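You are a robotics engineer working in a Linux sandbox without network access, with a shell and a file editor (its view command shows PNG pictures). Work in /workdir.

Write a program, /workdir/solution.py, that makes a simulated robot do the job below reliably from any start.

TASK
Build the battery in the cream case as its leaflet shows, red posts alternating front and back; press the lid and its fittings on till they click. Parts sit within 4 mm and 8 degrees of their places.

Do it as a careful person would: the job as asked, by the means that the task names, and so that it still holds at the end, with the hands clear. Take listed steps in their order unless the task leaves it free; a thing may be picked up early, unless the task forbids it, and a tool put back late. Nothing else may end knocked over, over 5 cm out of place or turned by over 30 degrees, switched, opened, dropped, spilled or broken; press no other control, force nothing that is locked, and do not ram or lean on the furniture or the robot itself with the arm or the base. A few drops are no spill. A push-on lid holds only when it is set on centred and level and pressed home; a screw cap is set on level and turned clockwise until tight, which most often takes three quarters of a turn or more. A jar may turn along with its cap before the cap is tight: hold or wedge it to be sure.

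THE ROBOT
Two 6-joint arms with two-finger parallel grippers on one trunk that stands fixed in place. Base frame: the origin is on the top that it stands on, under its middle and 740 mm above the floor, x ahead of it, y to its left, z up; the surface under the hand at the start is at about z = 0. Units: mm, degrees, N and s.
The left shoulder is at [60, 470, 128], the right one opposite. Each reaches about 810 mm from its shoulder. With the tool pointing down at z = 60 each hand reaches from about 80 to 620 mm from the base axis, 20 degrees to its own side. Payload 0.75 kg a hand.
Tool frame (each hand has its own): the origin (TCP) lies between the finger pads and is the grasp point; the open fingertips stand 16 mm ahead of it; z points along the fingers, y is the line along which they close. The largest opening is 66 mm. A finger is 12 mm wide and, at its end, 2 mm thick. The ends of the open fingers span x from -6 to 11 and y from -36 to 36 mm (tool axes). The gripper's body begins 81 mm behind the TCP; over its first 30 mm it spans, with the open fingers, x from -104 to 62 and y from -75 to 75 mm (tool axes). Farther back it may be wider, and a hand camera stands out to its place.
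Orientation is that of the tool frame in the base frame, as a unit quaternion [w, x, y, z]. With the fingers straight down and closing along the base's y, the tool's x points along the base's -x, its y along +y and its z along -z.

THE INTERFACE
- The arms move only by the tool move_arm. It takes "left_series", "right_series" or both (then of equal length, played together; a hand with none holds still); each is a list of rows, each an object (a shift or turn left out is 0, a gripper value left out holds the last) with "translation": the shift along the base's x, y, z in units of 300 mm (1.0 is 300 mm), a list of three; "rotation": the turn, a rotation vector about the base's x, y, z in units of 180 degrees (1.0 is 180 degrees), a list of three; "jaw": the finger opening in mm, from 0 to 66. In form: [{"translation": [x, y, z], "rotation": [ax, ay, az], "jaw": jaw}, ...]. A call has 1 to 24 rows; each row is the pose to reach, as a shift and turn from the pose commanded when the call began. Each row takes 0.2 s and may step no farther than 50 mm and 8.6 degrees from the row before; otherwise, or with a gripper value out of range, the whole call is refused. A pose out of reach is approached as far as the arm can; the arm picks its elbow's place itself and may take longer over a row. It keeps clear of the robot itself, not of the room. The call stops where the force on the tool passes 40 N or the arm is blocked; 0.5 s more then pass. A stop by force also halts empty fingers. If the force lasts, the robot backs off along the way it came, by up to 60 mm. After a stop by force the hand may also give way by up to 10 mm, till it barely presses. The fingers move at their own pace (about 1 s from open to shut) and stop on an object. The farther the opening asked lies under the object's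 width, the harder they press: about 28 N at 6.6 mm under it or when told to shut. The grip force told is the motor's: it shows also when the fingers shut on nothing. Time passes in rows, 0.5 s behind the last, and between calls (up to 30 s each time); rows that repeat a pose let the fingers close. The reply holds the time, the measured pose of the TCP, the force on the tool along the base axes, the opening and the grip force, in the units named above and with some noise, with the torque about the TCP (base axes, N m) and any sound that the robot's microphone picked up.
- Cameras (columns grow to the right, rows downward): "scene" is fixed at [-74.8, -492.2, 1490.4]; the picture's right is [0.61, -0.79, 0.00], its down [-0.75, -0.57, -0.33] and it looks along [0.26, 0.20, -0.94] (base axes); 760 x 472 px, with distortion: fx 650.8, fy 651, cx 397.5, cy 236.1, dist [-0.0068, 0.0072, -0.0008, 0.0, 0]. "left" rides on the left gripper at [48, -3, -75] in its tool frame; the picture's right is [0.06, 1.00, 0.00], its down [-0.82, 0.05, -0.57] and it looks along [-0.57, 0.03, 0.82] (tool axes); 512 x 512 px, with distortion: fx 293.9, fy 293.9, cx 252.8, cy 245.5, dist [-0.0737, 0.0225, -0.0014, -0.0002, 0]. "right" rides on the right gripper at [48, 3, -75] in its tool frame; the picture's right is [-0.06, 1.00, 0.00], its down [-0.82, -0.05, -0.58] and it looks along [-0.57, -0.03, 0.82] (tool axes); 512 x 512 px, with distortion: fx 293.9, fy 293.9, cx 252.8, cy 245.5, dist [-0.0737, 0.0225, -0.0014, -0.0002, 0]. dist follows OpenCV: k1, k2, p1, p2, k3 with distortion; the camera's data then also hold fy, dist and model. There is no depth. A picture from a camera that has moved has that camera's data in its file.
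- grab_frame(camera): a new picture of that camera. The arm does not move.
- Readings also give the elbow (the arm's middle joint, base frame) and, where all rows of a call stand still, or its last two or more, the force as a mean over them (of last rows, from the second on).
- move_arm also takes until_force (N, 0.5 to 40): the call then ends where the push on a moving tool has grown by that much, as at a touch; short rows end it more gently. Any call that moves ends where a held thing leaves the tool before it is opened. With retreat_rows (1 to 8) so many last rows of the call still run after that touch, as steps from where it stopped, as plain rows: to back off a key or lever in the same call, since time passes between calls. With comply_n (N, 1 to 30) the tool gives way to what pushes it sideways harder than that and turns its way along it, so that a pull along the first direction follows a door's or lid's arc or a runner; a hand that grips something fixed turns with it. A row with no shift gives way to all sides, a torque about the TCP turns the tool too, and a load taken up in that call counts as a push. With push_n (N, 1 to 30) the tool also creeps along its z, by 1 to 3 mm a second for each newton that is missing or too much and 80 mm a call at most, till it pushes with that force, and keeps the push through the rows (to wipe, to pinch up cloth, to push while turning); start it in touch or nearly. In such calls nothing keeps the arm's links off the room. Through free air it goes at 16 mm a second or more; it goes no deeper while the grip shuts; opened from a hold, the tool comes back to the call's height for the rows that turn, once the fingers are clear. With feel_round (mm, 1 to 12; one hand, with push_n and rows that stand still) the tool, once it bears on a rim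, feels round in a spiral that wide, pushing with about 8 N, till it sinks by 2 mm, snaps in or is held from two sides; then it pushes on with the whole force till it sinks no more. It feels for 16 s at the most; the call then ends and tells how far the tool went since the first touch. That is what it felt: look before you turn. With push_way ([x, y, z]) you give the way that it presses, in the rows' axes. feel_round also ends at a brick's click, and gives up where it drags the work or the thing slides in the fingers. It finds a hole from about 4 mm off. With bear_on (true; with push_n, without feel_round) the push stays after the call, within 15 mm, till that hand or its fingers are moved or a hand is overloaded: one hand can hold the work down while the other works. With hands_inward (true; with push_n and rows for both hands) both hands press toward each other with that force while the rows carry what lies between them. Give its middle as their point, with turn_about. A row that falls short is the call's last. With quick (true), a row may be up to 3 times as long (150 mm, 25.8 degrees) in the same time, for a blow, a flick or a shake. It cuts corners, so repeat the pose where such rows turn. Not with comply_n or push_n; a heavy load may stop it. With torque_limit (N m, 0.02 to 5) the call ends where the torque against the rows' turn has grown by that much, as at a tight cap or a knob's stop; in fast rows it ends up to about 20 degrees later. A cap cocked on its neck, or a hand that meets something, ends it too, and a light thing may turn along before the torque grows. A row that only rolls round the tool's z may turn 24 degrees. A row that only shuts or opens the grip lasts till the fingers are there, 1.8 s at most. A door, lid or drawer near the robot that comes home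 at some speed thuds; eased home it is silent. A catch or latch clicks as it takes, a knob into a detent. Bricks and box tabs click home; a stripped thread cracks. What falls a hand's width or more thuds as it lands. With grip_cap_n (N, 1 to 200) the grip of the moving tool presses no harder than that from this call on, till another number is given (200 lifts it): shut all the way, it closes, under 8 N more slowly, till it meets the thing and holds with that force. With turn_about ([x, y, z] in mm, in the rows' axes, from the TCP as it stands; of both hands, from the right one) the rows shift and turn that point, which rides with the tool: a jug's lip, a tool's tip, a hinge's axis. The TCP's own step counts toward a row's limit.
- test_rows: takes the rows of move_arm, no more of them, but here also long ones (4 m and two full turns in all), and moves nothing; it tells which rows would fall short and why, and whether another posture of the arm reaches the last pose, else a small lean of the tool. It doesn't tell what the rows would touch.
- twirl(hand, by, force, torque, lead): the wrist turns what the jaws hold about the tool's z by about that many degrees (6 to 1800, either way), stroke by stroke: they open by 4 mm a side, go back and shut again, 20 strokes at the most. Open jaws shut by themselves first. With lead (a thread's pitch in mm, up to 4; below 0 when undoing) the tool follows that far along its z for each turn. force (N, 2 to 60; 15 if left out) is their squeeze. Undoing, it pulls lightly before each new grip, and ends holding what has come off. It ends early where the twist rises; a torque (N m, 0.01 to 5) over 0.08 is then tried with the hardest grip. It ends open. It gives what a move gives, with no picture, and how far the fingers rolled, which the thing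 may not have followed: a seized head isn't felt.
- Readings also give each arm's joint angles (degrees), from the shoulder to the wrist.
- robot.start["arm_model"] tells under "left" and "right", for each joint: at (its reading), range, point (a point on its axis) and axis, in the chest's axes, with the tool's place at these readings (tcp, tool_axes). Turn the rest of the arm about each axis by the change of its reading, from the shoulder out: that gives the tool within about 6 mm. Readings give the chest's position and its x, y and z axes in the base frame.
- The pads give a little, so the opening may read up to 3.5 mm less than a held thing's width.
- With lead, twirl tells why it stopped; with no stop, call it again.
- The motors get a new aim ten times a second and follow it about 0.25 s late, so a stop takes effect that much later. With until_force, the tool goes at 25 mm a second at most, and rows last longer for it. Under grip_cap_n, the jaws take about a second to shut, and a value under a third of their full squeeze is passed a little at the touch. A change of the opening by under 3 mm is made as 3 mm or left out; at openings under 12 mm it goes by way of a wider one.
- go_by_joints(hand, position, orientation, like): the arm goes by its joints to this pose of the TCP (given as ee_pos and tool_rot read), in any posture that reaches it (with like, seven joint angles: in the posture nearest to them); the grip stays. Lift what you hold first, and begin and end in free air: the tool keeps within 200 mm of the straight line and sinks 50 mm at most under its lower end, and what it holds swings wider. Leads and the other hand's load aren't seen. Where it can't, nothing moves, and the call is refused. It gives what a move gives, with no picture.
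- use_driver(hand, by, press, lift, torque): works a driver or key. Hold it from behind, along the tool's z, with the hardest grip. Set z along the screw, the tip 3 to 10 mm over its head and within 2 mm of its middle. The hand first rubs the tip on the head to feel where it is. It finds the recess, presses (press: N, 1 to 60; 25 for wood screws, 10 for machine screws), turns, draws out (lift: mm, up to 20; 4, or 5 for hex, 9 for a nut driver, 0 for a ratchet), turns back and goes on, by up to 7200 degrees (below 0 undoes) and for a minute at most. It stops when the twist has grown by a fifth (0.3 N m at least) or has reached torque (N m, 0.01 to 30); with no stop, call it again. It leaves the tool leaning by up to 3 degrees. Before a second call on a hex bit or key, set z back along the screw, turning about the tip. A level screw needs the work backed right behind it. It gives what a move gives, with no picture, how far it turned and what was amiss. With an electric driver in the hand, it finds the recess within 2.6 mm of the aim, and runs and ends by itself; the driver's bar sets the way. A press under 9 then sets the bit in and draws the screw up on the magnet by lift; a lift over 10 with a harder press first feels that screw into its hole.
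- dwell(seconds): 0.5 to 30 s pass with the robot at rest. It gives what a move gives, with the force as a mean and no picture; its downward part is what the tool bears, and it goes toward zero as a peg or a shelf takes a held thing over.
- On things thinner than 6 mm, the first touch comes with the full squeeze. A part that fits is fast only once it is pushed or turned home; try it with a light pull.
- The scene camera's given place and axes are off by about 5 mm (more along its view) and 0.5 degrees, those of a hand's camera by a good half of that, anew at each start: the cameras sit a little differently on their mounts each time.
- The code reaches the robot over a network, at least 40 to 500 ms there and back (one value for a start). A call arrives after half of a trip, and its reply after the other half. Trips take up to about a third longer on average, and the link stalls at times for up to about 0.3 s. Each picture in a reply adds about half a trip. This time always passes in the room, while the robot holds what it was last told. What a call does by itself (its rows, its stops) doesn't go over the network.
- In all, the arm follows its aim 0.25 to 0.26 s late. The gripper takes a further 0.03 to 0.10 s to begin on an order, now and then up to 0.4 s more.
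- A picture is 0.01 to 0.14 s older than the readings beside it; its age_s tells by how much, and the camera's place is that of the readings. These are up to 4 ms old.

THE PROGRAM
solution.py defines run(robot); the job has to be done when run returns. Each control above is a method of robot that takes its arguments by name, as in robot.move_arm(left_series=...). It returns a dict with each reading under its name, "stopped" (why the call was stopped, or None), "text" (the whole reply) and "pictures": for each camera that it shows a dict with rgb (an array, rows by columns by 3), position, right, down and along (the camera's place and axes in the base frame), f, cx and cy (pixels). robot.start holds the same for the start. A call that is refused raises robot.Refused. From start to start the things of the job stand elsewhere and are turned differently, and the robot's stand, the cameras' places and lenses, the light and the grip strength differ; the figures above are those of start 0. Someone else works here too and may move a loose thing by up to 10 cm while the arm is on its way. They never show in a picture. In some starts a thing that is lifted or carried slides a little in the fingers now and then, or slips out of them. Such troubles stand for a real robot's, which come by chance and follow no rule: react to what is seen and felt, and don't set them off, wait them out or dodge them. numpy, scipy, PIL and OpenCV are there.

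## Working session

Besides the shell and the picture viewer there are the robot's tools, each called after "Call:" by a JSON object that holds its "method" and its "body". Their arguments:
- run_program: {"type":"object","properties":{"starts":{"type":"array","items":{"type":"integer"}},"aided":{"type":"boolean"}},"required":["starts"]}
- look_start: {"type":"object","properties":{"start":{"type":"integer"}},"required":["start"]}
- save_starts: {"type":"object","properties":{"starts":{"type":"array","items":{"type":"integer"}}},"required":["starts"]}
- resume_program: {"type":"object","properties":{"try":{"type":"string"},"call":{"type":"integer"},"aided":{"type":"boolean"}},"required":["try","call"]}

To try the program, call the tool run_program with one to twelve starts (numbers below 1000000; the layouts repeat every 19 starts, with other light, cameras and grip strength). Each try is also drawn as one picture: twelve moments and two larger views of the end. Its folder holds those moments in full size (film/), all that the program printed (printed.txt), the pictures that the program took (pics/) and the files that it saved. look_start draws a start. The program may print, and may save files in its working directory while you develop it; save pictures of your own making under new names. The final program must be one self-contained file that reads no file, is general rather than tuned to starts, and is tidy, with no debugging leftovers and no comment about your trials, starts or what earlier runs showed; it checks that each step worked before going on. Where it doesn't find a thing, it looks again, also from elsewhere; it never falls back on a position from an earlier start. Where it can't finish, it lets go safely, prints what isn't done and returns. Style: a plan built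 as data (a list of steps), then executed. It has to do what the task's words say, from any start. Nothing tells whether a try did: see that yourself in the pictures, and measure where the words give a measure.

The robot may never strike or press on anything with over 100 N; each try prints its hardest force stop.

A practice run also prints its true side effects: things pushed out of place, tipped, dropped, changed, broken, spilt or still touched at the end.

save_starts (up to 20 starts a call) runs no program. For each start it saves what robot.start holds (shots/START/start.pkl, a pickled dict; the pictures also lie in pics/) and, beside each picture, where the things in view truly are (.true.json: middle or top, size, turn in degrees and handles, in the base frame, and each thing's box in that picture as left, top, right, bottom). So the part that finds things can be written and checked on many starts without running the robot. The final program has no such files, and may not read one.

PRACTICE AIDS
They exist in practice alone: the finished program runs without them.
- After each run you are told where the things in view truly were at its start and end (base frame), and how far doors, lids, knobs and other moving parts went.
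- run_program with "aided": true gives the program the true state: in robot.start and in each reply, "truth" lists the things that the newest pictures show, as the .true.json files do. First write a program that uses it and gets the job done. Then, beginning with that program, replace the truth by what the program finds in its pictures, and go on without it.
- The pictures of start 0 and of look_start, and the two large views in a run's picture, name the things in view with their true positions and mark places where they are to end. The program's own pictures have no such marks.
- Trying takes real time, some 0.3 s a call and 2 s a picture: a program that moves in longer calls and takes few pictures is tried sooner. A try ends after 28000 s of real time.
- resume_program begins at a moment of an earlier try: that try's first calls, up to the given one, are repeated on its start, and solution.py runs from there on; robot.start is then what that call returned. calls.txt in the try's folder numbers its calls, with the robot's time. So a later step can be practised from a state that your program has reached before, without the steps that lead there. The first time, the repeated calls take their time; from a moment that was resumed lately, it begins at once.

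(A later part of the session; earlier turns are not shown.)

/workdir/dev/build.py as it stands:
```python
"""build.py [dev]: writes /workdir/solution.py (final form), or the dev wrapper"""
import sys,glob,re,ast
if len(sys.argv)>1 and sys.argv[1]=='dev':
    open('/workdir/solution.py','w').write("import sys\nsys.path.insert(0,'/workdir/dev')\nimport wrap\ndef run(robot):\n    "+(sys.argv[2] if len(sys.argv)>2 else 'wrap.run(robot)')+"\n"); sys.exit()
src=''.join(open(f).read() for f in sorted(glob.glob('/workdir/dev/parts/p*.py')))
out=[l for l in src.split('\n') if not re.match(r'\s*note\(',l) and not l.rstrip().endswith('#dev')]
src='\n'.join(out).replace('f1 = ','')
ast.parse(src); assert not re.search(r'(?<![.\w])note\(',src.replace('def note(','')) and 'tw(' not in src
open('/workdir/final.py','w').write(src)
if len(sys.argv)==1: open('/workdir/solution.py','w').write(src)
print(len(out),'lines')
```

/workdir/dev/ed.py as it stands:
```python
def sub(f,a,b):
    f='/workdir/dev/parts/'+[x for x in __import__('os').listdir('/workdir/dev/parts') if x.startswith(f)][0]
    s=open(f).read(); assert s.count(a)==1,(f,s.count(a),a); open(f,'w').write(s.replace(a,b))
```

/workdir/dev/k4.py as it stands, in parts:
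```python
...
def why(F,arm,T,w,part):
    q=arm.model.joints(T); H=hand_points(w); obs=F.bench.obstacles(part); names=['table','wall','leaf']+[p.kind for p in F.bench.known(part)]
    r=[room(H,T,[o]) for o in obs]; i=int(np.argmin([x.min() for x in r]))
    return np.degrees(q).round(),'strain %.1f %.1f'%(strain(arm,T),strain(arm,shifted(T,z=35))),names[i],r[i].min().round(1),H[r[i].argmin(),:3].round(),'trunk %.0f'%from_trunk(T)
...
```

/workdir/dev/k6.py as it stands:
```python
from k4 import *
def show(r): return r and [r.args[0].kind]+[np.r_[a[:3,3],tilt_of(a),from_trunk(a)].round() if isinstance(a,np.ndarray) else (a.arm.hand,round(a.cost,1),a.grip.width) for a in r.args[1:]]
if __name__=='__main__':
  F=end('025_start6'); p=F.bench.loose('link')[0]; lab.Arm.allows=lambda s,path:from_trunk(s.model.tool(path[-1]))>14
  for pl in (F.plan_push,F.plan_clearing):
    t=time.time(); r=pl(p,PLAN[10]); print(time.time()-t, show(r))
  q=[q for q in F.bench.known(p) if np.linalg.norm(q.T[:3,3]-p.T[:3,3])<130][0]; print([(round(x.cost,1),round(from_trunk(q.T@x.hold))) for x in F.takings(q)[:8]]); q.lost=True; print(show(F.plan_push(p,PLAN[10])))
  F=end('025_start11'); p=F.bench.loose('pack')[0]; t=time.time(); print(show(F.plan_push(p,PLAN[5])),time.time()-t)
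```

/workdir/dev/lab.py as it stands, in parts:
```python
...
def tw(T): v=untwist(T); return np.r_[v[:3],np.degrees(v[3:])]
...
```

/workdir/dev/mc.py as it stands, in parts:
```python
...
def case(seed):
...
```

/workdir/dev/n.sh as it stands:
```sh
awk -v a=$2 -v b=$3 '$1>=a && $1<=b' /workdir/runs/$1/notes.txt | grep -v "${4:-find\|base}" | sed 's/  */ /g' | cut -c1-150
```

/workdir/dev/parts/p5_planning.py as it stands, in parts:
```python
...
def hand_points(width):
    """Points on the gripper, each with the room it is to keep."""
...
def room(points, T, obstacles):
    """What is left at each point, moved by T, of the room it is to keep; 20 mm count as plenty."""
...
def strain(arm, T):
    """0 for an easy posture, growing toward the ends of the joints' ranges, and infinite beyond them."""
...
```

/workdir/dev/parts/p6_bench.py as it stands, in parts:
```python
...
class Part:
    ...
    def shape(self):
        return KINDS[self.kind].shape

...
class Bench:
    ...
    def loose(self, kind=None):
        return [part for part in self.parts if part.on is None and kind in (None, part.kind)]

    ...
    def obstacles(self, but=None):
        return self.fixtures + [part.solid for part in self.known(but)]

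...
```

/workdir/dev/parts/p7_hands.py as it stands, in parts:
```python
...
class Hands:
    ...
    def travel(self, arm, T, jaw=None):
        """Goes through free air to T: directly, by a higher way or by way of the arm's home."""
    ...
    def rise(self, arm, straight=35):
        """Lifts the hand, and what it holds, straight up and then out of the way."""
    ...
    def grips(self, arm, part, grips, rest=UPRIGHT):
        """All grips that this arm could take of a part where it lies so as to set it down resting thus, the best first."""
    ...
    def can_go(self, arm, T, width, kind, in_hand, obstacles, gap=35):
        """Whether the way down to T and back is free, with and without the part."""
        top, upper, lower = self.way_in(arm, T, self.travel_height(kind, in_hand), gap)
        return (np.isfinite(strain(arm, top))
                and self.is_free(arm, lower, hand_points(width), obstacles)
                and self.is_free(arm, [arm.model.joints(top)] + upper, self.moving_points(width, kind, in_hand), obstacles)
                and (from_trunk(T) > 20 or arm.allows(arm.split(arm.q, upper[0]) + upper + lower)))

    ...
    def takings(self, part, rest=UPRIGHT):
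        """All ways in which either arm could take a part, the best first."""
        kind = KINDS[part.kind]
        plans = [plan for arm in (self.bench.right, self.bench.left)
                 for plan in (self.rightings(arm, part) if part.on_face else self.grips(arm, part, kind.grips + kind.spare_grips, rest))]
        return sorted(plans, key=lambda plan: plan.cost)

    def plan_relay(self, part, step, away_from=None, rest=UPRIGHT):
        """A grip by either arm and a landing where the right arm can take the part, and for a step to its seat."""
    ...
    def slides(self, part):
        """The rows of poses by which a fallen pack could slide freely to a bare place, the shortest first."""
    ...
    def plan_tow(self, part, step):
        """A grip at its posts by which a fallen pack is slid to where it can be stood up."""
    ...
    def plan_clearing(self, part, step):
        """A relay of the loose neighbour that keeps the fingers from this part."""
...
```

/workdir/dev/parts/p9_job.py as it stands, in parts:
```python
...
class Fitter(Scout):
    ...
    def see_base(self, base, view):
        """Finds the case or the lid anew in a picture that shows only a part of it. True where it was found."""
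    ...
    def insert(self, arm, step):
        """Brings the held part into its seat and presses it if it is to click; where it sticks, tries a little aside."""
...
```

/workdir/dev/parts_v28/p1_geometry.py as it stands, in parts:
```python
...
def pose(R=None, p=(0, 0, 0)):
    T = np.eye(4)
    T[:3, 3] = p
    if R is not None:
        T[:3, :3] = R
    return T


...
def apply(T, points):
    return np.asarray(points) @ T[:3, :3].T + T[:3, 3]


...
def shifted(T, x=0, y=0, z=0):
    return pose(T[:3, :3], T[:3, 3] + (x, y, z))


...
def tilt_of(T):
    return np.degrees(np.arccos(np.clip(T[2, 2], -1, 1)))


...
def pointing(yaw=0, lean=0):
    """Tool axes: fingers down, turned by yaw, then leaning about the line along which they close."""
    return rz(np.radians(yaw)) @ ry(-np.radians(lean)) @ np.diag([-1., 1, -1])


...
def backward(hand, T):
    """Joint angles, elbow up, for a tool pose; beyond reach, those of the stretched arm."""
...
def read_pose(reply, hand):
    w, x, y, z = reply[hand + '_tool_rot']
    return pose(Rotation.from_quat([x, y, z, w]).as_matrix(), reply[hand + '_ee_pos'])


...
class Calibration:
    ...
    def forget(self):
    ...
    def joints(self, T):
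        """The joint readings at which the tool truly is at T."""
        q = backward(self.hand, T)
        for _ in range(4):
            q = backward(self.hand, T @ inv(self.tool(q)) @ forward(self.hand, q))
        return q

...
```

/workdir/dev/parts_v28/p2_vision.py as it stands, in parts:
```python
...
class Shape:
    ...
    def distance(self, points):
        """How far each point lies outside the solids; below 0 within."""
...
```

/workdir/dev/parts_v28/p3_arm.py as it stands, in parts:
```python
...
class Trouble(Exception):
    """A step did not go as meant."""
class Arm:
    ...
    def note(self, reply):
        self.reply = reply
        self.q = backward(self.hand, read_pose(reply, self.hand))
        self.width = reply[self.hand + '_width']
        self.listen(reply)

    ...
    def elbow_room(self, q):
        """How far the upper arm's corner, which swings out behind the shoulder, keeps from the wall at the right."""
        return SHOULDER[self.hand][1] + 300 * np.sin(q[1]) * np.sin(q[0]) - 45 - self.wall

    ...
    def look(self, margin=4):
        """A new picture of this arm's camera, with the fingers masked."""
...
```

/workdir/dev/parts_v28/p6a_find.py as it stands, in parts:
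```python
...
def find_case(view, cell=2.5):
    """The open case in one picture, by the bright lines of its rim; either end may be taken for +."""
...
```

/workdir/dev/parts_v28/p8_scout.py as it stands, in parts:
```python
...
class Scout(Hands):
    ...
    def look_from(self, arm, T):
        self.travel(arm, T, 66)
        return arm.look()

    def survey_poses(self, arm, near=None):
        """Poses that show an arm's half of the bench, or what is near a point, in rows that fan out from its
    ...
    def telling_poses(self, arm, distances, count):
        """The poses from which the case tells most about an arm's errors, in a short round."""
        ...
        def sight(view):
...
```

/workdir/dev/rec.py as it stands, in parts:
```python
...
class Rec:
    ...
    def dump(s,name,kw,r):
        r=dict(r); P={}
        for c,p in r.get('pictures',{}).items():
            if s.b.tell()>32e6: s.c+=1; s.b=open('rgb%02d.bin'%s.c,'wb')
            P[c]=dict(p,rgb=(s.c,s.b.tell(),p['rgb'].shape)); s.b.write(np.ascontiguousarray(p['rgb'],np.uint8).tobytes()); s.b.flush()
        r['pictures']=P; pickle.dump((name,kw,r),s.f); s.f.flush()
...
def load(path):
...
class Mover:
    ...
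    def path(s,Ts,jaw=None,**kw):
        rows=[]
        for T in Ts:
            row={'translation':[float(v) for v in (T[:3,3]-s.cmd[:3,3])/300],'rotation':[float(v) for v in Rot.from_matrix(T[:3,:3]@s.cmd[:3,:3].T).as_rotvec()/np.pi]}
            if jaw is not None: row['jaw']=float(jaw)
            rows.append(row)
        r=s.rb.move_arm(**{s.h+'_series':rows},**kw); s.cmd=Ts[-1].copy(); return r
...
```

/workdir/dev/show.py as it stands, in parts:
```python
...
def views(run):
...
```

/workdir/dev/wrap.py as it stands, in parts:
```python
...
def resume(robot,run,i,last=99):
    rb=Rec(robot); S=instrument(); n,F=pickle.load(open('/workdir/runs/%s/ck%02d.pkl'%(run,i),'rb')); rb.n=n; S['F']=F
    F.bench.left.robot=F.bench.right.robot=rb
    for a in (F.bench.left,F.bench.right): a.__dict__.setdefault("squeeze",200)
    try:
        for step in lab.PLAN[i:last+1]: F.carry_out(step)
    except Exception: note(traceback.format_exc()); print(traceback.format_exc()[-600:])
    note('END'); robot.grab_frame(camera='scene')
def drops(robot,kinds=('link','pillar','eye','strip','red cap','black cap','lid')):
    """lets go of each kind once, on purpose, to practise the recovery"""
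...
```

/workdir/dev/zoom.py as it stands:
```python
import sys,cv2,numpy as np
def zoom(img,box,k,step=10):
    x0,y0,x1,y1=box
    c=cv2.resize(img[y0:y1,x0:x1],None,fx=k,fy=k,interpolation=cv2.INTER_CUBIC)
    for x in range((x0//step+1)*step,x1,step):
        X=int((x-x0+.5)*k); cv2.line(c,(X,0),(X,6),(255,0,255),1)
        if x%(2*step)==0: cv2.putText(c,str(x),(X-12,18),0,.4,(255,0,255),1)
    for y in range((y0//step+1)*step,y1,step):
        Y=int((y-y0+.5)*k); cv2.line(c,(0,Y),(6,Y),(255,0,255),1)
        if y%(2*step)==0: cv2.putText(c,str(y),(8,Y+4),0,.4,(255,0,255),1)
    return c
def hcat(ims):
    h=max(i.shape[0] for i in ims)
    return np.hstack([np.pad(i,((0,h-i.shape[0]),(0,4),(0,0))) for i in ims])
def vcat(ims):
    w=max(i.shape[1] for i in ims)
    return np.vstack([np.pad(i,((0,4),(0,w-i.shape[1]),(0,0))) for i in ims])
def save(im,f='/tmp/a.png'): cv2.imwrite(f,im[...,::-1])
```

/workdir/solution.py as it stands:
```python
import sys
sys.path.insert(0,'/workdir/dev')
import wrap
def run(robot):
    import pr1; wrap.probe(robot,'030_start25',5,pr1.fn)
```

```bash
cd /workdir/dev; cat > q1.py <<'E'
from lab import *
import lab
n,F=pickle.load(open('/workdir/runs/030_start23/ckend.pkl','rb'))
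L=load('/workdir/runs/030_start23/log.pkl')
arm=F.bench.right
for i,(nm,k,x) in enumerate(L):
    if 'right_joint angles' in x: print(i,nm,x['time'],x['right_ee_pos'],x['right_joint angles'])
print(F.bench.case.T[:3,3],arm.wall)
arm.model.forget(); arm.q=backward('right',read_pose(L[3][2],'right'))
for T in F.telling_poses(arm,(190,250),12):
    q=arm.model.joints(T); print(np.degrees(q).round(),T[:3,3].round(),round(arm.elbow_room(q),1),room(OPEN_HAND,T,F.bench.obstacles()).min())
E
timeout 200 python3 q1.py
```

```text
0 start 0.0 [281.9, -309.3, 335.9] [35.9, -12.2, 0.0, 82.4, 0.1, 110.7, 35.7]
1 go_by_joints 1.1 [281.9, -309.3, 335.9] [35.9, -12.2, 0.0, 82.4, 0.1, 110.7, 35.7]
2 go_by_joints 2.4 [331.7, -399.4, 265.4] [14.5, -13.7, 0.0, 97.7, 0.1, 97.3, -0.6]
3 move_arm 4.6 [233.3, -216.7, 291.0] [55.6, -6.2, 0.0, 85.1, 0.0, 105.2, 0.6]
5 move_arm 7.9 [210.4, -64.4, 196.0] [78.0, 22.4, 0.0, 67.8, -18.6, 101.8, 30.9]
7 move_arm 10.7 [272.4, -88.4, 196.9] [54.4, 24.9, 0.0, 63.2, 14.8, 105.2, 41.7]
9 move_arm 14.2 [220.1, -126.6, 205.6] [61.1, -8.7, 0.0, 106.7, 8.4, 62.4, -14.2]
11 move_arm 16.3 [181.6, -102.6, 193.3] [80.3, -0.8, 0.0, 99.8, -17.8, 72.7, -18.3]
13 move_arm 20.4 [275.0, -232.4, 202.0] [15.9, -12.8, 0.0, 127.6, 61.4, 75.0, -109.4]
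15 move_arm 22.4 [333.5, -194.8, 199.8] [21.2, 14.5, 0.0, 94.5, 52.8, 96.9, -117.9]
17 move_arm 25.6 [249.0, -87.5, 206.8] [56.0, 23.4, 0.0, 64.3, 17.3, 106.9, -135.4]
19 move_arm 27.8 [176.9, -111.5, 193.5] [78.7, -1.9, 0.0, 100.3, -13.5, 73.7, -111.4]
21 move_arm 33.3 [327.1, -392.0, 270.7] [13.5, -14.9, 0.0, 97.9, 3.9, 97.0, -56.3]
22 move_arm 38.1 [326.6, -391.6, 271.1] [13.5, -15.0, 0.0, 97.9, 4.0, 97.0, 88.4]
23 move_arm 43.0 [156.4, -172.5, 232.6] [97.7, -8.9, 0.0, 109.8, -42.7, 89.4, 108.5]
24 move_arm 44.6 [94.3, -148.6, 184.8] [112.8, -4.5, 0.0, 119.1, -52.1, 82.1, 116.3]
26 move_arm 49.3 [327.6, -391.2, 268.7] [13.8, -14.8, 0.0, 98.1, 3.7, 96.8, 0.4]
27 move_arm 50.2 [327.1, -391.0, 269.3] [13.8, -14.9, 0.0, 98.1, 3.8, 96.8, 0.0]
[ 246.29 -114.     -0.  ] -565.0
[ 78.  -2. 101. -21.  72. -22.] [ 205. -112.  197.] 40.7 20.0
[ 58.  -9. 107.   6.  63. -19.] [ 242. -141.  202.] 11.8 20.0
[ 71.  27.  60. -11. 108. -36.] [237. -68. 195.] 178.6 20.0
[ 53.  25.  63.  11. 106.  39.] [ 292. -105.  195.] 150.0 20.0
[111.  -7. 122. -56.  81. 114.] [ 112. -153.  191.] 15.9 20.0
[ 70.  24.  64. -12. 108. 143.] [236. -89. 202.] 163.1 20.0
[ 51.  25.  64.  14. 109. 129.] [ 287. -116.  197.] 147.3 20.0
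[ 50.  -5. 104.  16.  71. 121.] [ 255. -160.  195.] 28.8 20.0
[  13.  -10.  126.   57.   77. -112.] [ 285. -248.  191.] 37.4 20.0
[  20.   17.   91.   49.   99. -120.] [ 347. -211.  191.] 78.7 20.0
[  50.   -7.  107.   19.   68. -150.] [ 244. -155.  197.] 21.0 20.0
[  76.   -3.  102.  -16.   73. -115.] [ 201. -123.  195.] 35.2 20.0
```

```bash
cd /workdir/dev; cp -r parts parts_v30; cat > e90.py <<'E'
from ed import sub
sub('p8','''    def look_from(self, arm, T):
        self.travel(arm, T, 66)
        return arm.look()
''','''    def looks(self, arm, poses):
        """A picture from each of these poses to which there is a free way."""
        for T in poses:
            try:
                self.travel(arm, T, 66)
            except Trouble:
                self.rise(arm)
            else:
                yield arm.look()
''')
sub('p8','''        for T in [pose(pointing(55, -4), (235, -215, 290))] + sorted(self.survey_poses(arm), key=lambda T: abs(T[1, 3] + 200) + abs(T[0, 3] - 230)):
            fit = find_case(self.look_from(arm, T))
''','''        elsewhere = sorted(self.survey_poses(arm), key=lambda T: abs(T[1, 3] + 200) + abs(T[0, 3] - 230))
        for view in self.looks(arm, [pose(pointing(55, -4), (235, -215, 290))] + elsewhere):
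            fit = find_case(view)
''')
sub('p8','''        for T in self.telling_poses(arm, distances, count):
            views.append(self.look_from(arm, T))
            agreed = sight(views[-1])
''','''        for view in self.looks(arm, self.telling_poses(arm, distances, count)):
            views.append(view)
            agreed = sight(view)
''')
sub('p8','views = views + [self.look_from(arm, T) for T in tools[:4:3]]','views = views + list(self.looks(arm, tools[:4:3]))')
sub('p8','views[left] += [self.look_from(left, T) for T in self.survey_poses(left) if views[left]]','views[left] += self.looks(left, self.survey_poses(left) if views[left] else ())')
sub('p8','views = views[right] + views[left] + [self.look_from(right, T) for T in self.survey_poses(right)]','views = views[right] + views[left] + list(self.looks(right, self.survey_poses(right)))')
sub('p8','views = [self.look_from(arm, T) for arm in arms for T in self.survey_poses(arm, near)]','views = [view for arm in arms for view in self.looks(arm, self.survey_poses(arm, near))]')
sub('p9','''        for T in tools[:1] + tools[5::6][:2]:
            views.append(self.look_from(arm, T))
            found = self.see_base(bench.lid if bench.lid.on else bench.case, views[-1])
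''','''        for view in self.looks(arm, tools[:1] + tools[5::6][:2]):
            views.append(view)
            found = self.see_base(bench.lid if bench.lid.on else bench.case, view)
''')
sub('p9','''                break
        return fit
''','''                break
        if not views:
            raise Trouble('the %s cannot be looked at' % part.kind)
        return fit
''')
sub('p7','''        best = None
        for stops in ([], high, middle, [high[0], *middle, high[1]], [high[0], np.r_[home[:5], arm.q[5]], np.r_[home[:5], goal[5]], high[1]]):
''','''        by_home, best = [np.r_[home[:5], q[5]] for q in (arm.q, goal)], None
        for stops in ([], high, middle, [high[0], *middle, high[1]], by_home, [high[0], *by_home, high[1]]):
''')
E
python3 e90.py; grep -n look_from parts/*.py *.py | head; cat parts/p6a*.py
```

```text
e90.py:2:sub('p8','''    def look_from(self, arm, T):
e90.py:16:            fit = find_case(self.look_from(arm, T))
e90.py:22:            views.append(self.look_from(arm, T))
e90.py:28:sub('p8','views = views + [self.look_from(arm, T) for T in tools[:4:3]]','views = views + list(self.looks(arm, tools[:4:3]))')
e90.py:29:sub('p8','views[left] += [self.look_from(left, T) for T in self.survey_poses(left) if views[left]]','views[left] += self.looks(left, self.survey_poses(left) if views[left] else ())')
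e90.py:30:sub('p8','views = views[right] + views[left] + [self.look_from(right, T) for T in self.survey_poses(right)]','views = views[right] + views[left] + list(self.looks(right, self.survey_poses(right)))')
e90.py:31:sub('p8','views = [self.look_from(arm, T) for arm in arms for T in self.survey_poses(arm, near)]','views = [view for arm in arms for view in self.looks(arm, self.survey_poses(arm, near))]')
e90.py:33:            views.append(self.look_from(arm, T))


# ---------------------------------------------------------------- finding things in pictures

def level_grid(x0, x1, y0, y1, z, cell):
    """Points of a level plane; rows run along y, columns along x."""
    x, y = np.meshgrid(np.arange(x0, x1, cell), np.arange(y0, y1, cell))
    return np.stack([x, y, 0 * x + z], -1).astype(np.float32)


def rim_template(yaw, scale, cell):
    half = int(104 / cell)
    x, y, _ = np.moveaxis(level_grid(-half * cell, (half + 1) * cell, -half * cell, (half + 1) * cell, 0, cell) @ rz(np.radians(yaw)), -1, 0) / scale
    across = np.minimum(abs(abs(x)[..., None] - (0, 28, 56, 84)).min(2), abs(abs(y) - 39.5))
    outside = np.maximum(abs(x) - 84, abs(y) - 39.5).clip(0)
    lines = np.exp(-.5 * (np.maximum(across, outside) / 3) ** 2)
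    near = outside < 8
    lines = (lines - lines[near].mean()) * near
    return (lines / abs(lines).sum()).astype(np.float32)


def find_case(view, cell=2.5):
    """The open case in one picture, by the bright lines of its rim; either end may be taken for +."""
    x, y, _ = view.on_level([(253, 140)], 92)[0]
    grid = level_grid(x - 260, x + 260, y - 260, y + 260, 92, cell)
    pixels = view.pixels(grid)
    white = np.log(sample(cv2.GaussianBlur(view.rgb.min(2), (0, 0), .8), pixels) + 20)
    ridges = cv2.morphologyEx(white, cv2.MORPH_TOPHAT, cv2.getStructuringElement(cv2.MORPH_ELLIPSE, (5, 5)))
    ridges = (ridges / (ridges + .15) * view.shows(pixels)).astype(np.float32)
    peaks = []
    for yaw in range(0, 180, 4):
        for scale in (.95, 1, 1.05):
            match = cv2.filter2D(ridges, -1, rim_template(yaw, scale, cell), borderType=cv2.BORDER_CONSTANT)
            peaks.append((match.max(), match.argmax(), yaw, scale))
    best, tried = Fit(np.eye(4), None, 0, 0), []
    doubt = carried(spread((2.5, 2.5, 6), (3, 3, 1.5)), place(z=92))
    for _, index, yaw, scale in sorted(peaks, reverse=True):
        rim = view.T[:3, 3] + (grid.reshape(-1, 3)[index] - view.T[:3, 3]) / scale
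        if best.score > .7 or len(tried) == 4:
            break
        if all(np.linalg.norm(rim - other) > 14 for other in tried):
            tried.append(rim)
            fit = locate([view], KINDS['case'].shape, place(*rim - (0, 0, 92), yaw), doubt, good=.72)
            for fit in [fit] + [refine([view], KINDS['case'].shape, fit.T @ place(x), doubt) for x in (-28, 28)]:
                best = fit if fit.evidence > best.evidence and fit.count > 150 else best
    return best


def sight_case(view, guess):
    """The open case near a guess or anywhere else in the picture. A fit that is off by one cell also looks fair."""
    shape, doubt = KINDS['case'].shape, carried(spread(3, 1.2), place(z=92))
    fit = locate([view], shape, guess, doubt, good=.7, searches=1)
    fit = max([fit] + [refine([view], shape, fit.T @ place(x), doubt) for x in (-28, 28)], key=lambda fit: fit.evidence)
    if fit.score < .78:
        fit = max(fit, find_case(view), key=lambda fit: fit.evidence)
    return fit if fit.T[:3, 0] @ guess[:3, 0] > 0 else Fit(fit.T @ place(yaw=180), fit.covariance, fit.score, fit.count)


def label_side(views, T):
    """Above 0 where the case's blue label and red + are on the side -y of T, below 0 where they are on the other."""
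    def patch(xs, zs):
        return np.array([(x, -40.8, z) for x in xs for z in zs])
    patches = patch(range(-40, 41, 5), (24, 30, 36, 57)), patch((-76, -62), (60, 74)), patch(range(-40, 41, 10), (64, 84))
    evidence = 0
    for way, face in ((1, T), (-1, T @ place(yaw=180))):
        found = []
        for view in views:
            eye, pixels = apply(inv(face), view.T[:3, 3]), [view.pixels(apply(face, points)) for points in patches]
            if -eye[1] - 41 > .2 * np.linalg.norm(eye) and view.shows(np.vstack(pixels)).all():
                label, plus, plain = (np.log(sample(view.rgb, at) + 10).mean(0) for at in pixels)
                found.append((label - plain) @ BLUE + (plus - plain) @ RED)
        if found:
            evidence += way * (max(found) - .18)
    return evidence


# Each colour as its lead in green and in blue over the mat's, in logarithms of the camera's values.
SHADES = {'mat': [(0, 0)], 'wood': [(-.05, -.5), (-.03, -.25)], 'cream': [(-.04, -.045)], 'lead': [(-.065, .055)], 'dark': [],
          'red': [(-.46, -.72), (-.3, -.42)], 'yellow': [(.3, -.85), (.17, -.55)], 'blue': [(-.11, .62), (-.1, .42)],
          'green': [(.3, .13), (.19, .08)]}
COLOURS = list(SHADES)


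def chroma(view):
    logs = np.log(cv2.GaussianBlur(view.rgb.astype(np.float32), (0, 0), 1.) + 4)
    return logs @ np.float32([GREEN, BLUE, BRIGHT * .577]).T


def mat_colour(views):
    """The commonest colour of the bench, in the pictures of one camera."""
    grid, found = level_grid(100, 500, -560, 400, 0, 8).reshape(-1, 3), []
    for view in views:
        pixels = view.pixels(grid)
        found.append(sample(chroma(view), pixels)[view.shows(pixels), :2])
    counts, green, blue = np.histogram2d(*np.vstack(found).T, bins=120, range=((-.3, .3), (-.3, .3)))
    i, j = np.unravel_index(cv2.GaussianBlur(counts, (0, 0), 2).argmax(), counts.shape)
    return np.array([green[i], blue[j]]) + .0025


def colour_labels(view, mat):
    """The index in COLOURS of each pixel; one more than the last where the fingers are."""
    values = chroma(view) - np.float32([*mat, 0])
    shades = [(index, shade) for index, name in enumerate(COLOURS) for shade in SHADES[name]]
    nearest = np.argmin([(values[..., 0] - g) ** 2 + (values[..., 1] - b) ** 2 for _, (g, b) in shades], 0)
    labels = np.uint8([index for index, _ in shades])[nearest]
    light = values[..., 2]
    usual = np.percentile(light[view.masked == 0], 65)
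    labels[(light < usual - 1.25) & np.isin(labels, [COLOURS.index(name) for name in ('mat', 'cream', 'lead')])] = COLOURS.index('dark')
    labels[view.masked > 0] = len(COLOURS)
    return labels


class Chart:
    """For each cell of the space over the bench, how many pictures show which colour along a ray through it.
    A cell within a part shows that part's colour from everywhere; one through which the mat is seen is empty."""

    CELL, LAYER = 2., 6.

    def __init__(self, views, mats, x0=-40, x1=640, y0=-760, y1=420):
        self.views, self.origin = views, np.array([x0, y0, self.LAYER / 2])
        blocks = level_grid(x0 + 1.5 * self.CELL, x1, y0 + 1.5 * self.CELL, y1, 0, 4 * self.CELL)
        self.votes = np.zeros((19, 4 * blocks.shape[0], 4 * blocks.shape[1], len(COLOURS)), np.uint8)
        self.floor = level_grid(x0, x0 + self.CELL * self.votes.shape[2], y0, y0 + self.CELL * self.votes.shape[1], 0, self.CELL)
        one_hot = np.eye(len(COLOURS) + 1, len(COLOURS), dtype=np.uint8)
        for view in views:
            if view.labels is None:
                view.labels = colour_labels(view, mats[view.hand])
            near = np.linalg.norm(blocks - view.T[:3, 3], axis=2) < 540
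            left, top, wide, high = cv2.boundingRect(near.astype(np.uint8))
            window = blocks[top:top + high, left:left + wide]
            for layer, votes in enumerate(self.votes if wide else ()):
                pixels = view.pixels(window + (0, 0, (layer + .5) * self.LAYER)).clip(-500, 1000).astype(np.float32)
                seen = cv2.remap(view.labels, cv2.resize(pixels, None, fx=4, fy=4), None, cv2.INTER_NEAREST, borderValue=len(COLOURS))
                votes[4 * top:4 * (top + high), 4 * left:4 * (left + wide)] += one_hot.take(seen, 0)

    def count(self, colours, layers=slice(None)):
        return sum(self.votes[layers, ..., COLOURS.index(name)] for name in colours)

    def share(self, colours):
        """How surely each cell is filled with one of these colours, from 0 to 1."""
        pro, ground = self.count(colours).astype(np.float32), self.count(('mat', 'wood'))
        return pro / (.7 * pro + 1.2 * ground + .3 * self.count(COLOURS) + .4)

    def cells(self, x, y, z):
        return tuple(np.round((value - origin) / step).astype(int).clip(0, size - 1) for value, origin, step, size
                     in zip((z, y, x), self.origin[::-1], (self.LAYER, self.CELL, self.CELL), self.votes.shape))

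    def covered(self, things, margin):
        """The floor's cells under these things, or within a margin of them."""
        mask = np.zeros(self.floor.shape[:2], bool)
        for shape, T, span in things:
            near = np.linalg.norm(self.floor - T[:3, 3], axis=2) < span + margin
            mask[near] |= shape.distance(apply(inv(T), self.floor[near] + (0, 0, 10))) < margin
        return mask

    def candidates(self, kind, rest, free):
        """The poses on the free floor, best first, in which a part resting so would fill cells of its colours,
        with others around."""
        rng, span = np.random.default_rng(0), np.abs(apply(rest, kind.points)).max(0) + 14
        points = rng.uniform(-1, 1, (9000, 3)) * span
        points[:, 2] = (abs(points[:, 2]) // self.LAYER + .5) * self.LAYER
        points = points[(points[:, 2] > rest[2, 3] * (rest[2, 2] > .9)) & (points[:, 2] < 112)]
        depth = kind.shape.distance(apply(inv(rest), points))
        inside, around = points[(depth < -1) & (depth > -9)], points[(depth > 3) & (depth < 11)]
        share, red = self.share(kind.colours) * free, self.share(('red',))

        def merit(spots, samples):
            def mean(volume, points):
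                c, s = np.cos(np.radians(spots[:, 2:])), np.sin(np.radians(spots[:, 2:]))
                x, y, z = points.T
                return volume[self.cells(spots[:, :1] + c * x - s * y, spots[:, 1:2] + s * x + c * y, z)].mean(1)
            mark = 0 if kind.mark is None else .4 * (mean(red, apply(rest, kind.mark + np.outer((-5, 0, 5), (1, 0, 0)))) - .5)
            return mean(share, inside[:samples]) - mean(share, around[:samples]) + mark

        stride = 1 + int(span[:2].max() / 45)
        level = share[self.cells(0, 0, apply(rest, kind.middle)[2])[0]]
        rows, columns = np.nonzero(((level > .45) & (cv2.blur(level, (int(span[:2].max() * 1.2),) * 2) < level - .12))[::stride, ::stride])
        seeds = np.c_[columns, rows] * stride * self.CELL + self.origin[:2]
        period = 1 if kind.round and rest[2, 2] ** 2 > .9 else 360 // len(kind.turns) if rest[2, 2] > .9 else 360
        yaws = np.arange(0, period, 9)
        scores = np.array([merit(np.c_[seeds, np.full(len(seeds), yaw)], 60) for yaw in yaws])
        while True:
            scores[:, ~free[rows * stride, columns * stride]] = -1
            if not scores.size or scores.max() < .2:
                return
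            turn, seed = np.unravel_index(scores.argmax(), scores.shape)
            first = spot = np.r_[seeds[seed], yaws[turn]]
            for scatter in (1, 1, .5, .25):
                spots = spot + rng.standard_normal((120, 3)) * scatter * (2 * stride, 2 * stride, 8 * (period > 1))
                values = merit(spots, 400)
                spot = spots[np.argsort(-values)[:5]].mean(0)
            yield values.max(), place(spot[0], spot[1], 0, spot[2]) @ rest
            for x, y, yaw in (first, spot):
                alike = abs((yaws - yaw + period / 2) % period - period / 2) < 30
                scores[np.ix_(alike, np.hypot(*(seeds - (x, y)).T) < .55 * span[:2].min())] = -1

    def best_views(self, kind, T, count=6, within=1500):
        """The nearest pictures that hold most of a part."""
        points = apply(T, kind.points[::3])
        ranks = [np.linalg.norm(view.T[:3, 3] - points.mean(0)) / (view.shows(view.pixels(points)).mean() + .01) ** 2 for view in self.views]
        return [self.views[i] for i in np.argsort(ranks)[:count][::-1] if ranks[i] < within]
```

```bash
cd /workdir/dev; python3 build.py keep; grep STEP ../runs/030_start25/notes.txt; grep STEP ../runs/030_start53/notes.txt; python3 build.py dev "wrap.resume(robot,'030_start25',5,5)"
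```

```text
2204 lines
 129  171 STEP 0 pack in cell 1 cpu 48
 157  234 STEP 1 pack in cell 3 cpu 49
 195  281 STEP 2 pack in cell 5 cpu 51
 254  353 STEP 3 pack in cell 2 cpu 55
 345  489 STEP 4 pack in cell 4 cpu 79
 397  558 STEP 5 pack in cell 6 cpu 83
 125  146 STEP 0 pack in cell 1 cpu 77
 152  203 STEP 1 pack in cell 3 cpu 78
 183  238 STEP 2 pack in cell 5 cpu 81
 216  279 STEP 3 pack in cell 2 cpu 82
 274  358 STEP 4 pack in cell 4 cpu 88
 374  506 STEP 5 pack in cell 6 cpu 114
```

Call:
{"method": "resume_program", "body": {"try": "030_start25", "call": 397, "aided": true}}

```text
start 25: the program ran to its end; ended at 633 s after 73 calls; force stops 0; side effects: none; picture: runs/032_start25/film.png
truly, at the start (base frame, mm): empty battery case middle [262.0, -135.0, 46.0], turned -92.0 degrees; plate pack middle [459.0, 145.0, 52.0], turned 10.0 degrees; plate pack middle [167.0, 89.0, 52.0], turned -35.0 degrees; plate pack middle [140.0, -181.0, 52.0], turned -164.0 degrees; plate pack middle [161.0, 242.0, 52.0], turned 59.0 degrees; plate pack middle [480.0, 51.0, 52.0], turned -162.0 degrees; plate pack middle [241.0, 13.0, 52.0], turned 97.0 degrees; cell link middle [385.0, -261.0, 5.0], turned 160.0 degrees; cell link middle [352.0, -324.0, 5.0], turned 16.0 degrees; cell link middle [58.0, -191.0, 5.0], turned -30.0 degrees; cell link middle [170.0, 7.0, 5.0], turned -100.0 degrees; cell link middle [206.0, -532.0, 5.0], turned -11.0 degrees; terminal pillar middle [228.0, -285.0, 20.0], turned 47.0 degrees; terminal pillar middle [185.0, -471.0, 20.0], turned -9.0 degrees; blue battery lid middle [460.0, -119.0, 20.0], turned -93.0 degrees; yellow vent strip middle [142.0, -60.0, 10.0], turned -21.0 degrees
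truly, at the end (base frame, mm): empty battery case middle [262.0, -134.0, 46.0], turned -92.0 degrees; plate pack middle [261.0, -148.0, 57.0], turned 88.0 degrees; plate pack middle [262.0, -176.0, 57.0], turned -92.0 degrees; plate pack middle [264.0, -63.0, 57.0], turned -92.0 degrees; plate pack middle [264.0, -93.0, 57.0], turned 88.0 degrees; plate pack middle [508.0, 27.0, 12.0], turned 123.0 degrees; plate pack middle [262.0, -121.0, 57.0], turned -92.0 degrees; cell link middle [385.0, -261.0, 5.0], turned 160.0 degrees; cell link middle [352.0, -324.0, 5.0], turned 16.0 degrees; cell link middle [58.0, -191.0, 5.0], turned -30.0 degrees; cell link middle [170.0, 7.0, 5.0], turned -100.0 degrees; cell link middle [206.0, -532.0, 5.0], turned -11.0 degrees; terminal pillar middle [228.0, -285.0, 20.0], turned 47.0 degrees; terminal pillar middle [185.0, -471.0, 20.0], turned -9.0 degrees; blue battery lid middle [460.0, -119.0, 20.0], turned -93.0 degrees; yellow vent strip middle [142.0, -60.0, 10.0], turned -21.0 degrees
Traceback (most recent call last):
  File "/workdir/dev/wrap.py", line 39, in resume
    for step in lab.PLAN[i:last+1]: F.carry_out(step)
                                    ~~~~~~~~~~~^^^^^^
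  File "/workdir/dev/wrap.py", line 24, in co2
    note('STEP',i,step.name,'cpu %.0f'%time.process_time()); return co(self,step,*a,**k)
                                                                    ~~^^^^^^^^^^^^^^^^^^
  File "/workdir/dev/parts/p9_job.py", line 246, in carry_out
    raise Trouble(troubles[-1])
lab.Trouble: no pack can be gripped where it lies
```

```bash
cd /workdir/dev; ./n.sh 032_start25 0 2000 base; cat mc.py; cat k2.py | head -30
```

```text
 397 558 STEP 5 pack in cell 6 cpu 0
 397 558 TROUBLE pack in cell 6 no pack can be gripped where it lies
 469 624 TROUBLE pack in cell 6 no pack can be gripped where it lies
 469 624 Traceback (most recent call last):
 469 624 END
"""mc.py seed n: which remedy is found for random fallen packs"""
from k2 import *
from k6 import show
import glob,collections
runs=[r.split('/')[-1] for r in sorted(glob.glob('/workdir/runs/027_*')+glob.glob('/workdir/runs/030_*')+glob.glob('/workdir/runs/028_*')) if os.path.exists(r+'/ck05.pkl')]
def case(seed):
    rng=np.random.default_rng(seed); run=runs[rng.integers(len(runs))]; n,F=ck(run,0); B=F.bench; P=B.loose('pack'); p=P[rng.integers(6)]
    for q in P:
        if q is not p: B.parts.remove(q)
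    O=p.T if rng.random()<.7 else place(160,-10,0,rng.uniform(0,360)); body=np.c_[KINDS['pack'].points,np.zeros(len(KINDS['pack'].points))]
    for i in range(100):
        s=rng.choice([-1,1]); T=place(*O[:2,3]+rng.normal(0,18,2),0,yaw_of(O)+rng.normal(0,25))@place(s*64)@lying(ry,s*90,11.5,52)
        obs=B.obstacles(p)
        if room(body,shifted(T,z=3),obs[:2]+obs[3:]).min()>0 and room(body,T,obs[2:3]).min()>-25: break
    p.T=T; return run,F,p
if __name__=='__main__':
  C=collections.Counter()
  for seed in (range(int(sys.argv[1]),int(sys.argv[2])) if len(sys.argv)==3 else map(int,sys.argv[2:])):
    run,F,p=case(seed); t=time.time()
    for name in os.environ.get('PL','plan_relay plan_tow plan_push plan_clearing').split():
        r=getattr(F,name)(p,PLAN[5])
        if r: break
    else: name='NONE'
    C[name]+=1
    if name!='plan_relay': print(seed,run,p.T[:2,3].round(),apply(p.T,(0,0,85))[:2].round(),name,round(time.time()-t),(r.args[1].arm.hand,r.args[1].grip.width,round(float(r.args[1].cost),1),len(r.args[2])) if name=='plan_tow' else '',flush=True)
  print(C)
from lab import *
import lab
def ck(run,i):
    n,F=pickle.load(open('/workdir/runs/%s/ck%02d.pkl'%(run,i),'rb')); lab.Arm.allows=lambda s,p:True; return n,F
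if __name__=='__main__':
    i=int(sys.argv[2]); n,F=ck(sys.argv[1],i)
    for p in F.bench.loose(PLAN[i].kind):
        print(n,p.lost,tw(p.T))
        for pl in (F.plan_for_seat,F.plan_relay,F.plan_push):
            t=time.time(); r=pl(p,PLAN[i]); print('  ',pl.__name__,r and [np.r_[a[:3,3],tilt_of(a),from_trunk(a)] if isinstance(a,np.ndarray) else (a.arm.hand,round(a.cost,1)) for a in getattr(r,'args',[0,r])[1:]],round(time.time()-t,1))
```

```bash
cd /workdir/dev; cat k6.py; cat > q2.py <<'E'
from k2 import *
from k6 import show
for f in ('ck05','ckend'):
    n,F=pickle.load(open('/workdir/runs/032_start25/%s.pkl'%f,'rb')); lab.Arm.allows=lambda s,p:True
    p=F.bench.loose('pack')[0]; print(f,tw(p.T),apply(p.T,(0,0,85)),len(p.tried))
    others=F.bench.obstacles(p)
    for arm in (F.bench.right,F.bench.left):
        G=F.grips(arm,p,TOWING,p.T); print(arm.hand,len(G),[(round(g.cost,1),F.can_go(arm,p.T@g.hold,g.grip.opening,None,None,others)) for g in G[:10]])
    t=time.time(); S=list(F.slides(p)); print('slides',len(S),time.time()-t,flush=True)
    print(F.plan_tow(p,PLAN[5]))
E
timeout 500 python3 q2.py; python3 - <<'E'
import sys; sys.path.insert(0,'/workdir/dev')
from rec import load
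L=load('/workdir/runs/032_start25/log.pkl')
for i,(n,k,x) in enumerate(L):
    if n=='test_rows': print(i,x['text'][:200])
E
```

```text
from k4 import *
def show(r): return r and [r.args[0].kind]+[np.r_[a[:3,3],tilt_of(a),from_trunk(a)].round() if isinstance(a,np.ndarray) else (a.arm.hand,round(a.cost,1),a.grip.width) for a in r.args[1:]]
if __name__=='__main__':
  F=end('025_start6'); p=F.bench.loose('link')[0]; lab.Arm.allows=lambda s,path:from_trunk(s.model.tool(path[-1]))>14
  for pl in (F.plan_push,F.plan_clearing):
    t=time.time(); r=pl(p,PLAN[10]); print(time.time()-t, show(r))
  q=[q for q in F.bench.known(p) if np.linalg.norm(q.T[:3,3]-p.T[:3,3])<130][0]; print([(round(x.cost,1),round(from_trunk(q.T@x.hold))) for x in F.takings(q)[:8]]); q.lost=True; print(show(F.plan_push(p,PLAN[10])))
  F=end('025_start11'); p=F.bench.loose('pack')[0]; t=time.time(); print(show(F.plan_push(p,PLAN[5])),time.time()-t)
ck05 [471.84  77.08  13.3   93.08 -50.67  93.87] [519.01   6.37  13.36] 1
right 0 []
left 0 []
slides 1 1.6825931072235107
NoneTraceback (most recent call last):
  File "/workdir/dev/q2.py", line 4, in <module>
    n,F=pickle.load(open('/workdir/runs/032_start25/%s.pkl'%f,'rb')); lab.Arm.allows=lambda s,p:True
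                    ~~~~^^^^^^^^^^^^^^^^^^^^^^^^^^^^^^^^^^^^^^^^^^^
FileNotFoundError: [Errno 2] No such file or directory: '/workdir/runs/032_start25/ckend.pkl'
```

```bash
cd /workdir/dev; cat k4.py; cat > q2.py <<'E'
from k2 import *
from k4 import why
n,F=pickle.load(open('/workdir/runs/032_start25/ck05.pkl','rb')); lab.Arm.allows=lambda s,p:True
n,E=pickle.load(open('/workdir/runs/030_start25/ckend.pkl','rb'))
for F in (F,E):
  p=F.bench.loose('pack')[0]; print(tw(p.T),apply(p.T,(0,0,85)),len(p.tried))
  others=F.bench.obstacles(p)
  for arm in (F.bench.right,F.bench.left):
    for g in TOWING:
        out=[]
        for h,c in g.holds:
            T=p.T@h
            if tilt_of(T)>125 and np.isfinite(strain(arm,T)):
                P=hand_points(g.opening+2); r=[room(P,T,[o]) for o in others]; j=int(np.argmin([x.min() for x in r])); out.append((round(r[j].min(),1),j,P[r[j].argmin(),:3].round(),round(tilt_of(T)),strain(arm,shifted(T,z=35))))
        print(arm.hand,g.width,len(out),sorted(out,key=lambda x:-x[0])[:4])
E
timeout 500 python3 q2.py
```

```text
from lab import *
import lab
lab.Arm.allows=lambda s,p:True
def end(run): return pickle.load(open('/workdir/runs/%s/ckend.pkl'%run,'rb'))[1]
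def why(F,arm,T,w,part):
    q=arm.model.joints(T); H=hand_points(w); obs=F.bench.obstacles(part); names=['table','wall','leaf']+[p.kind for p in F.bench.known(part)]
    r=[room(H,T,[o]) for o in obs]; i=int(np.argmin([x.min() for x in r]))
    return np.degrees(q).round(),'strain %.1f %.1f'%(strain(arm,T),strain(arm,shifted(T,z=35))),names[i],r[i].min().round(1),H[r[i].argmin(),:3].round(),'trunk %.0f'%from_trunk(T)
if __name__=='__main__':
    F=end('025_start15'); p=F.bench.loose('pack')[0]; arm=F.bench.left; print(tw(p.T)); k=KINDS['pack']
    G=F.grips(arm,p,k.grips+k.spare_grips); print(len(G))
    for pl in G:
        T=p.T@pl.hold; top,up,lo=F.way_in(arm,T,F.travel_height('pack',inv(pl.hold)))
        print(pl.grip.width,tilt_of(T).round(),*why(F,arm,T,pl.grip.opening,p),F.can_go(arm,T,pl.grip.opening,'pack',inv(pl.hold),F.bench.obstacles(p)),top[:3,3].round(),strain(arm,top),len(F.landings(arm,p,inv(pl.hold),68)))
    print([(q.kind,q.T[:2,3].round()) for q in F.bench.known(p) if np.linalg.norm(q.T[:3,3]-p.T[:3,3])<200])
    F=end('025_start11'); p=F.bench.loose('pack')[0]; print(tw(p.T),apply(p.T,(0,0,98)))
    for arm in (F.bench.right,F.bench.left):
        for hold,c in k.grips[0].holds[4:6]:
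            U=tipped_up(p.T)@hold; print(arm.hand,'U',*why(F,arm,U,68,p))
            for lean in (0,-30,30):
                R=U[:3,:3]@ry(np.radians(lean)); print('   ',lean,*why(F,arm,pose(R,apply(p.T,(0,0,98.5))-R@PADS),68,p))
    F=end('025_start6'); p=F.bench.loose('link')[0]; r=F.plan_push(p,PLAN[10]); print(tw(p.T),tw(F.bench.fixtures[1][1]),r and [(a[:3,3],from_trunk(a)) for a in r.args[1:]])
    print([ (i,r['text'][-60:]) for i,(n,k,r) in enumerate(load('/workdir/runs/025_start6/log.pkl')) if n=='test_rows' and i>570][:4])
[471.84  77.08  13.3   93.08 -50.67  93.87] [519.01   6.37  13.36] 1
right 58 0 []
right 8 18 [(np.float64(-12.6), 16, array([16., 27., -8.]), 155, np.float64(2.104436511865379)), (np.float64(-12.9), 16, array([ -9., -24.,   0.]), 159, inf), (np.float64(-13.1), 16, array([14., 24.,  0.]), 159, inf), (np.float64(-15.2), 2, array([-112.,   25.,  -93.]), 155, np.float64(2.0545441125711132))]
left 58 0 []
left 8 0 []
[472.74  77.34  13.18  92.92 -50.87  93.31] [519.33   6.24  13.02] 1
right 58 0 []
right 8 18 [(np.float64(-9.3), 16, array([-18.,  75., -70.]), 139, np.float64(1.0130521927539065)), (np.float64(-9.3), 16, array([ 20., -75., -70.]), 139, np.float64(0.9185707117629922)), (np.float64(-12.0), 16, array([ 2., 27., -8.]), 140, np.float64(2.1159353585051583)), (np.float64(-12.1), 16, array([-12., -27.,  -8.]), 155, np.float64(2.0812017275444212))]
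left 58 0 []
left 8 0 []
```

```bash
cd /workdir/dev; cat > q2.py <<'E'
from k2 import *
from k4 import why
n,F=pickle.load(open('/workdir/runs/032_start25/ck05.pkl','rb')); lab.Arm.allows=lambda s,p:True
n,E=pickle.load(open('/workdir/runs/030_start25/ckend.pkl','rb'))
for F in (F,E):
  p=F.bench.loose('pack')[0]; print([(q.kind,round(np.linalg.norm(q.middle-p.middle))) for q in sorted(F.bench.loose(),key=lambda q:np.linalg.norm(q.middle-p.middle))[:6]])
  t=time.time(); print(F.plan_clearing(p,PLAN[5]),time.time()-t)
  F.bench.lid.lost=True
  others=F.bench.obstacles(p)
  for arm in (F.bench.right,F.bench.left):
        G=F.grips(arm,p,TOWING,p.T); print(arm.hand,len(G),[(round(g.cost,1),F.can_go(arm,p.T@g.hold,g.grip.opening,None,None,others)) for g in G[:10]])
  t=time.time(); S=list(F.slides(p)); print('slides',len(S),time.time()-t,flush=True)
  print(F.plan_tow(p,PLAN[5]))
  F.bench.lid.lost=False
  print(F.plan_relay(F.bench.lid,None,p))
E
timeout 500 python3 q2.py | cut -c1-300
```

```text
[('pack', 0), ('lid', 155), ('black cap', 286), ('case', 296), ('link', 313), ('link', 338)]
None 4.200805187225342
right 1 [(np.float64(5.0), np.True_)]
left 0 []
slides 6 2.490387439727783
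None
functools.partial(<bound method Hands.relay of <lab.Fitter object at 0x7f2733736ba0>>, <lab.Part object at 0x7f271f3fedd0>, <lab.Plan object at 0x7f271f3f5a20>, array([[  -0.87,   -0.5 ,    0.  ,   -8.  ],
       [   0.5 ,   -0.87,    0.  , -184.  ],
       [   0.  ,    0.  ,    1.  ,    0.  ],
       [   0.  ,    0.  ,    0.  ,    1.  ]]))
[('pack', 0), ('lid', 155), ('black cap', 286), ('case', 296), ('link', 313), ('link', 337)]
None 4.844062089920044
right 1 [(np.float64(3.8), np.True_)]
left 0 []
slides 10 2.3009324073791504
None
functools.partial(<bound method Hands.relay of <lab.Fitter object at 0x7f271f637750>>, <lab.Part object at 0x7f271f238650>, <lab.Plan object at 0x7f271f3f5a90>, array([[   0.5 ,    0.87,    0.  ,   -8.  ],
       [  -0.87,    0.5 ,    0.  , -184.  ],
       [   0.  ,    0.  ,    1.  ,    0.  ],
       [   0.  ,    0.  ,    0.  ,    1.  ]]))
```

View /workdir/runs/032_start25/film.png

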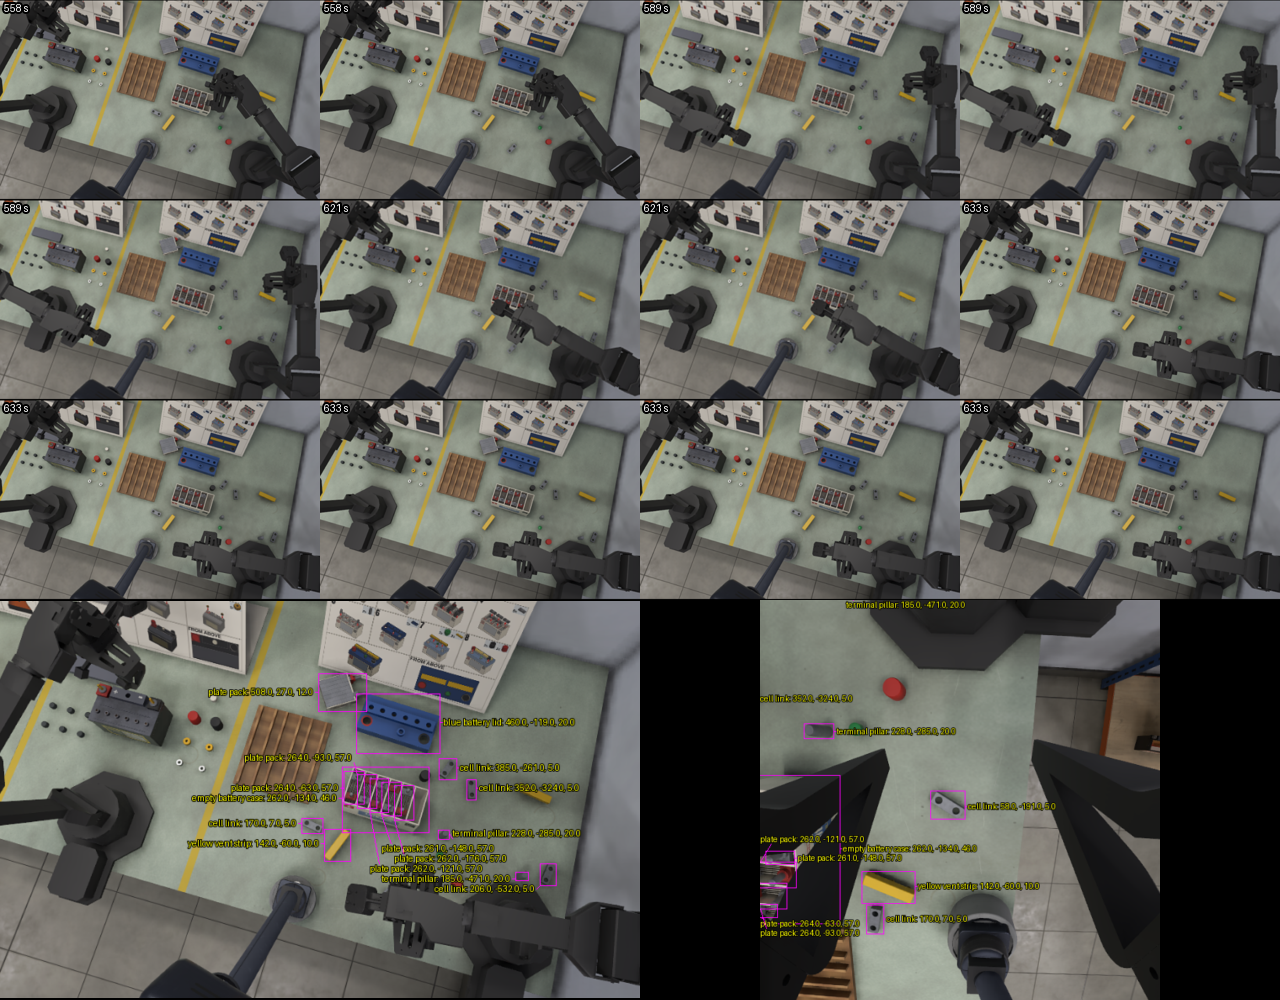

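```bash
cd /workdir/dev; python3 - <<'E'
s=open('wrap.py').read()
s=s.replace("""    note('END'); robot.grab_frame(camera='scene')
def drops""","""    note('END cpu %.0f'%time.process_time()); pickle.dump((rb.n,F),open('ckend.pkl','wb')); robot.grab_frame(camera='scene')
def drops""")
open('wrap.py','w').write(s)
E
cat > q2.py <<'E'
from k2 import *
from k4 import why
n,F=pickle.load(open('/workdir/runs/030_start25/ckend.pkl','rb')); lab.Arm.allows=lambda s,p:True
p=F.bench.loose('pack')[0]; F.bench.lid.lost=True; O=p.T
B=F.bench; near=B.lid.shape.distance(apply(inv(B.lid.T),np.c_[B.spots[:,:2],0*B.spots[:,0]+10]))<12; B.spots[near,2]=np.maximum(B.spots[near,2],25)
others=F.bench.obstacles(p); arm=B.right
G=F.grips(arm,p,TOWING,p.T); g=G[0]; print(tw(g.hold),tilt_of(p.T@g.hold))
for poses in F.slides(p):
    p.T=poses[-1]; a=F.takings(p); 
    if a: print(len(poses),apply(p.T,(0,0,85)).round(),round(a[0].cost,1),*why(F,arm,p.T@g.hold,g.grip.opening,p),flush=True)
    p.T=O
E
timeout 500 python3 q2.py | cut -c1-200 | head -50
```

```text
[  10.64   25.87   97.24   18.3  -103.8    14.04] 154.62186418065775
17 [500. 141.  12.] 13.7 [ 58.  72.  11. -12.  73. -31.] strain inf inf table -0.2 [ 8. 14. 16.] trunk 319
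```

```bash
cd /workdir/dev; cat > e91.py <<'E'
from ed import sub
sub('p6_','''        clear = cv2.distanceTransform(mat, cv2.DIST_L2, 3) * chart.CELL
''','''        clear = np.minimum(cv2.distanceTransform(mat, cv2.DIST_L2, 3) * chart.CELL, x + 20)
''')
E
python3 e91.py
```

```text
(no output)
```

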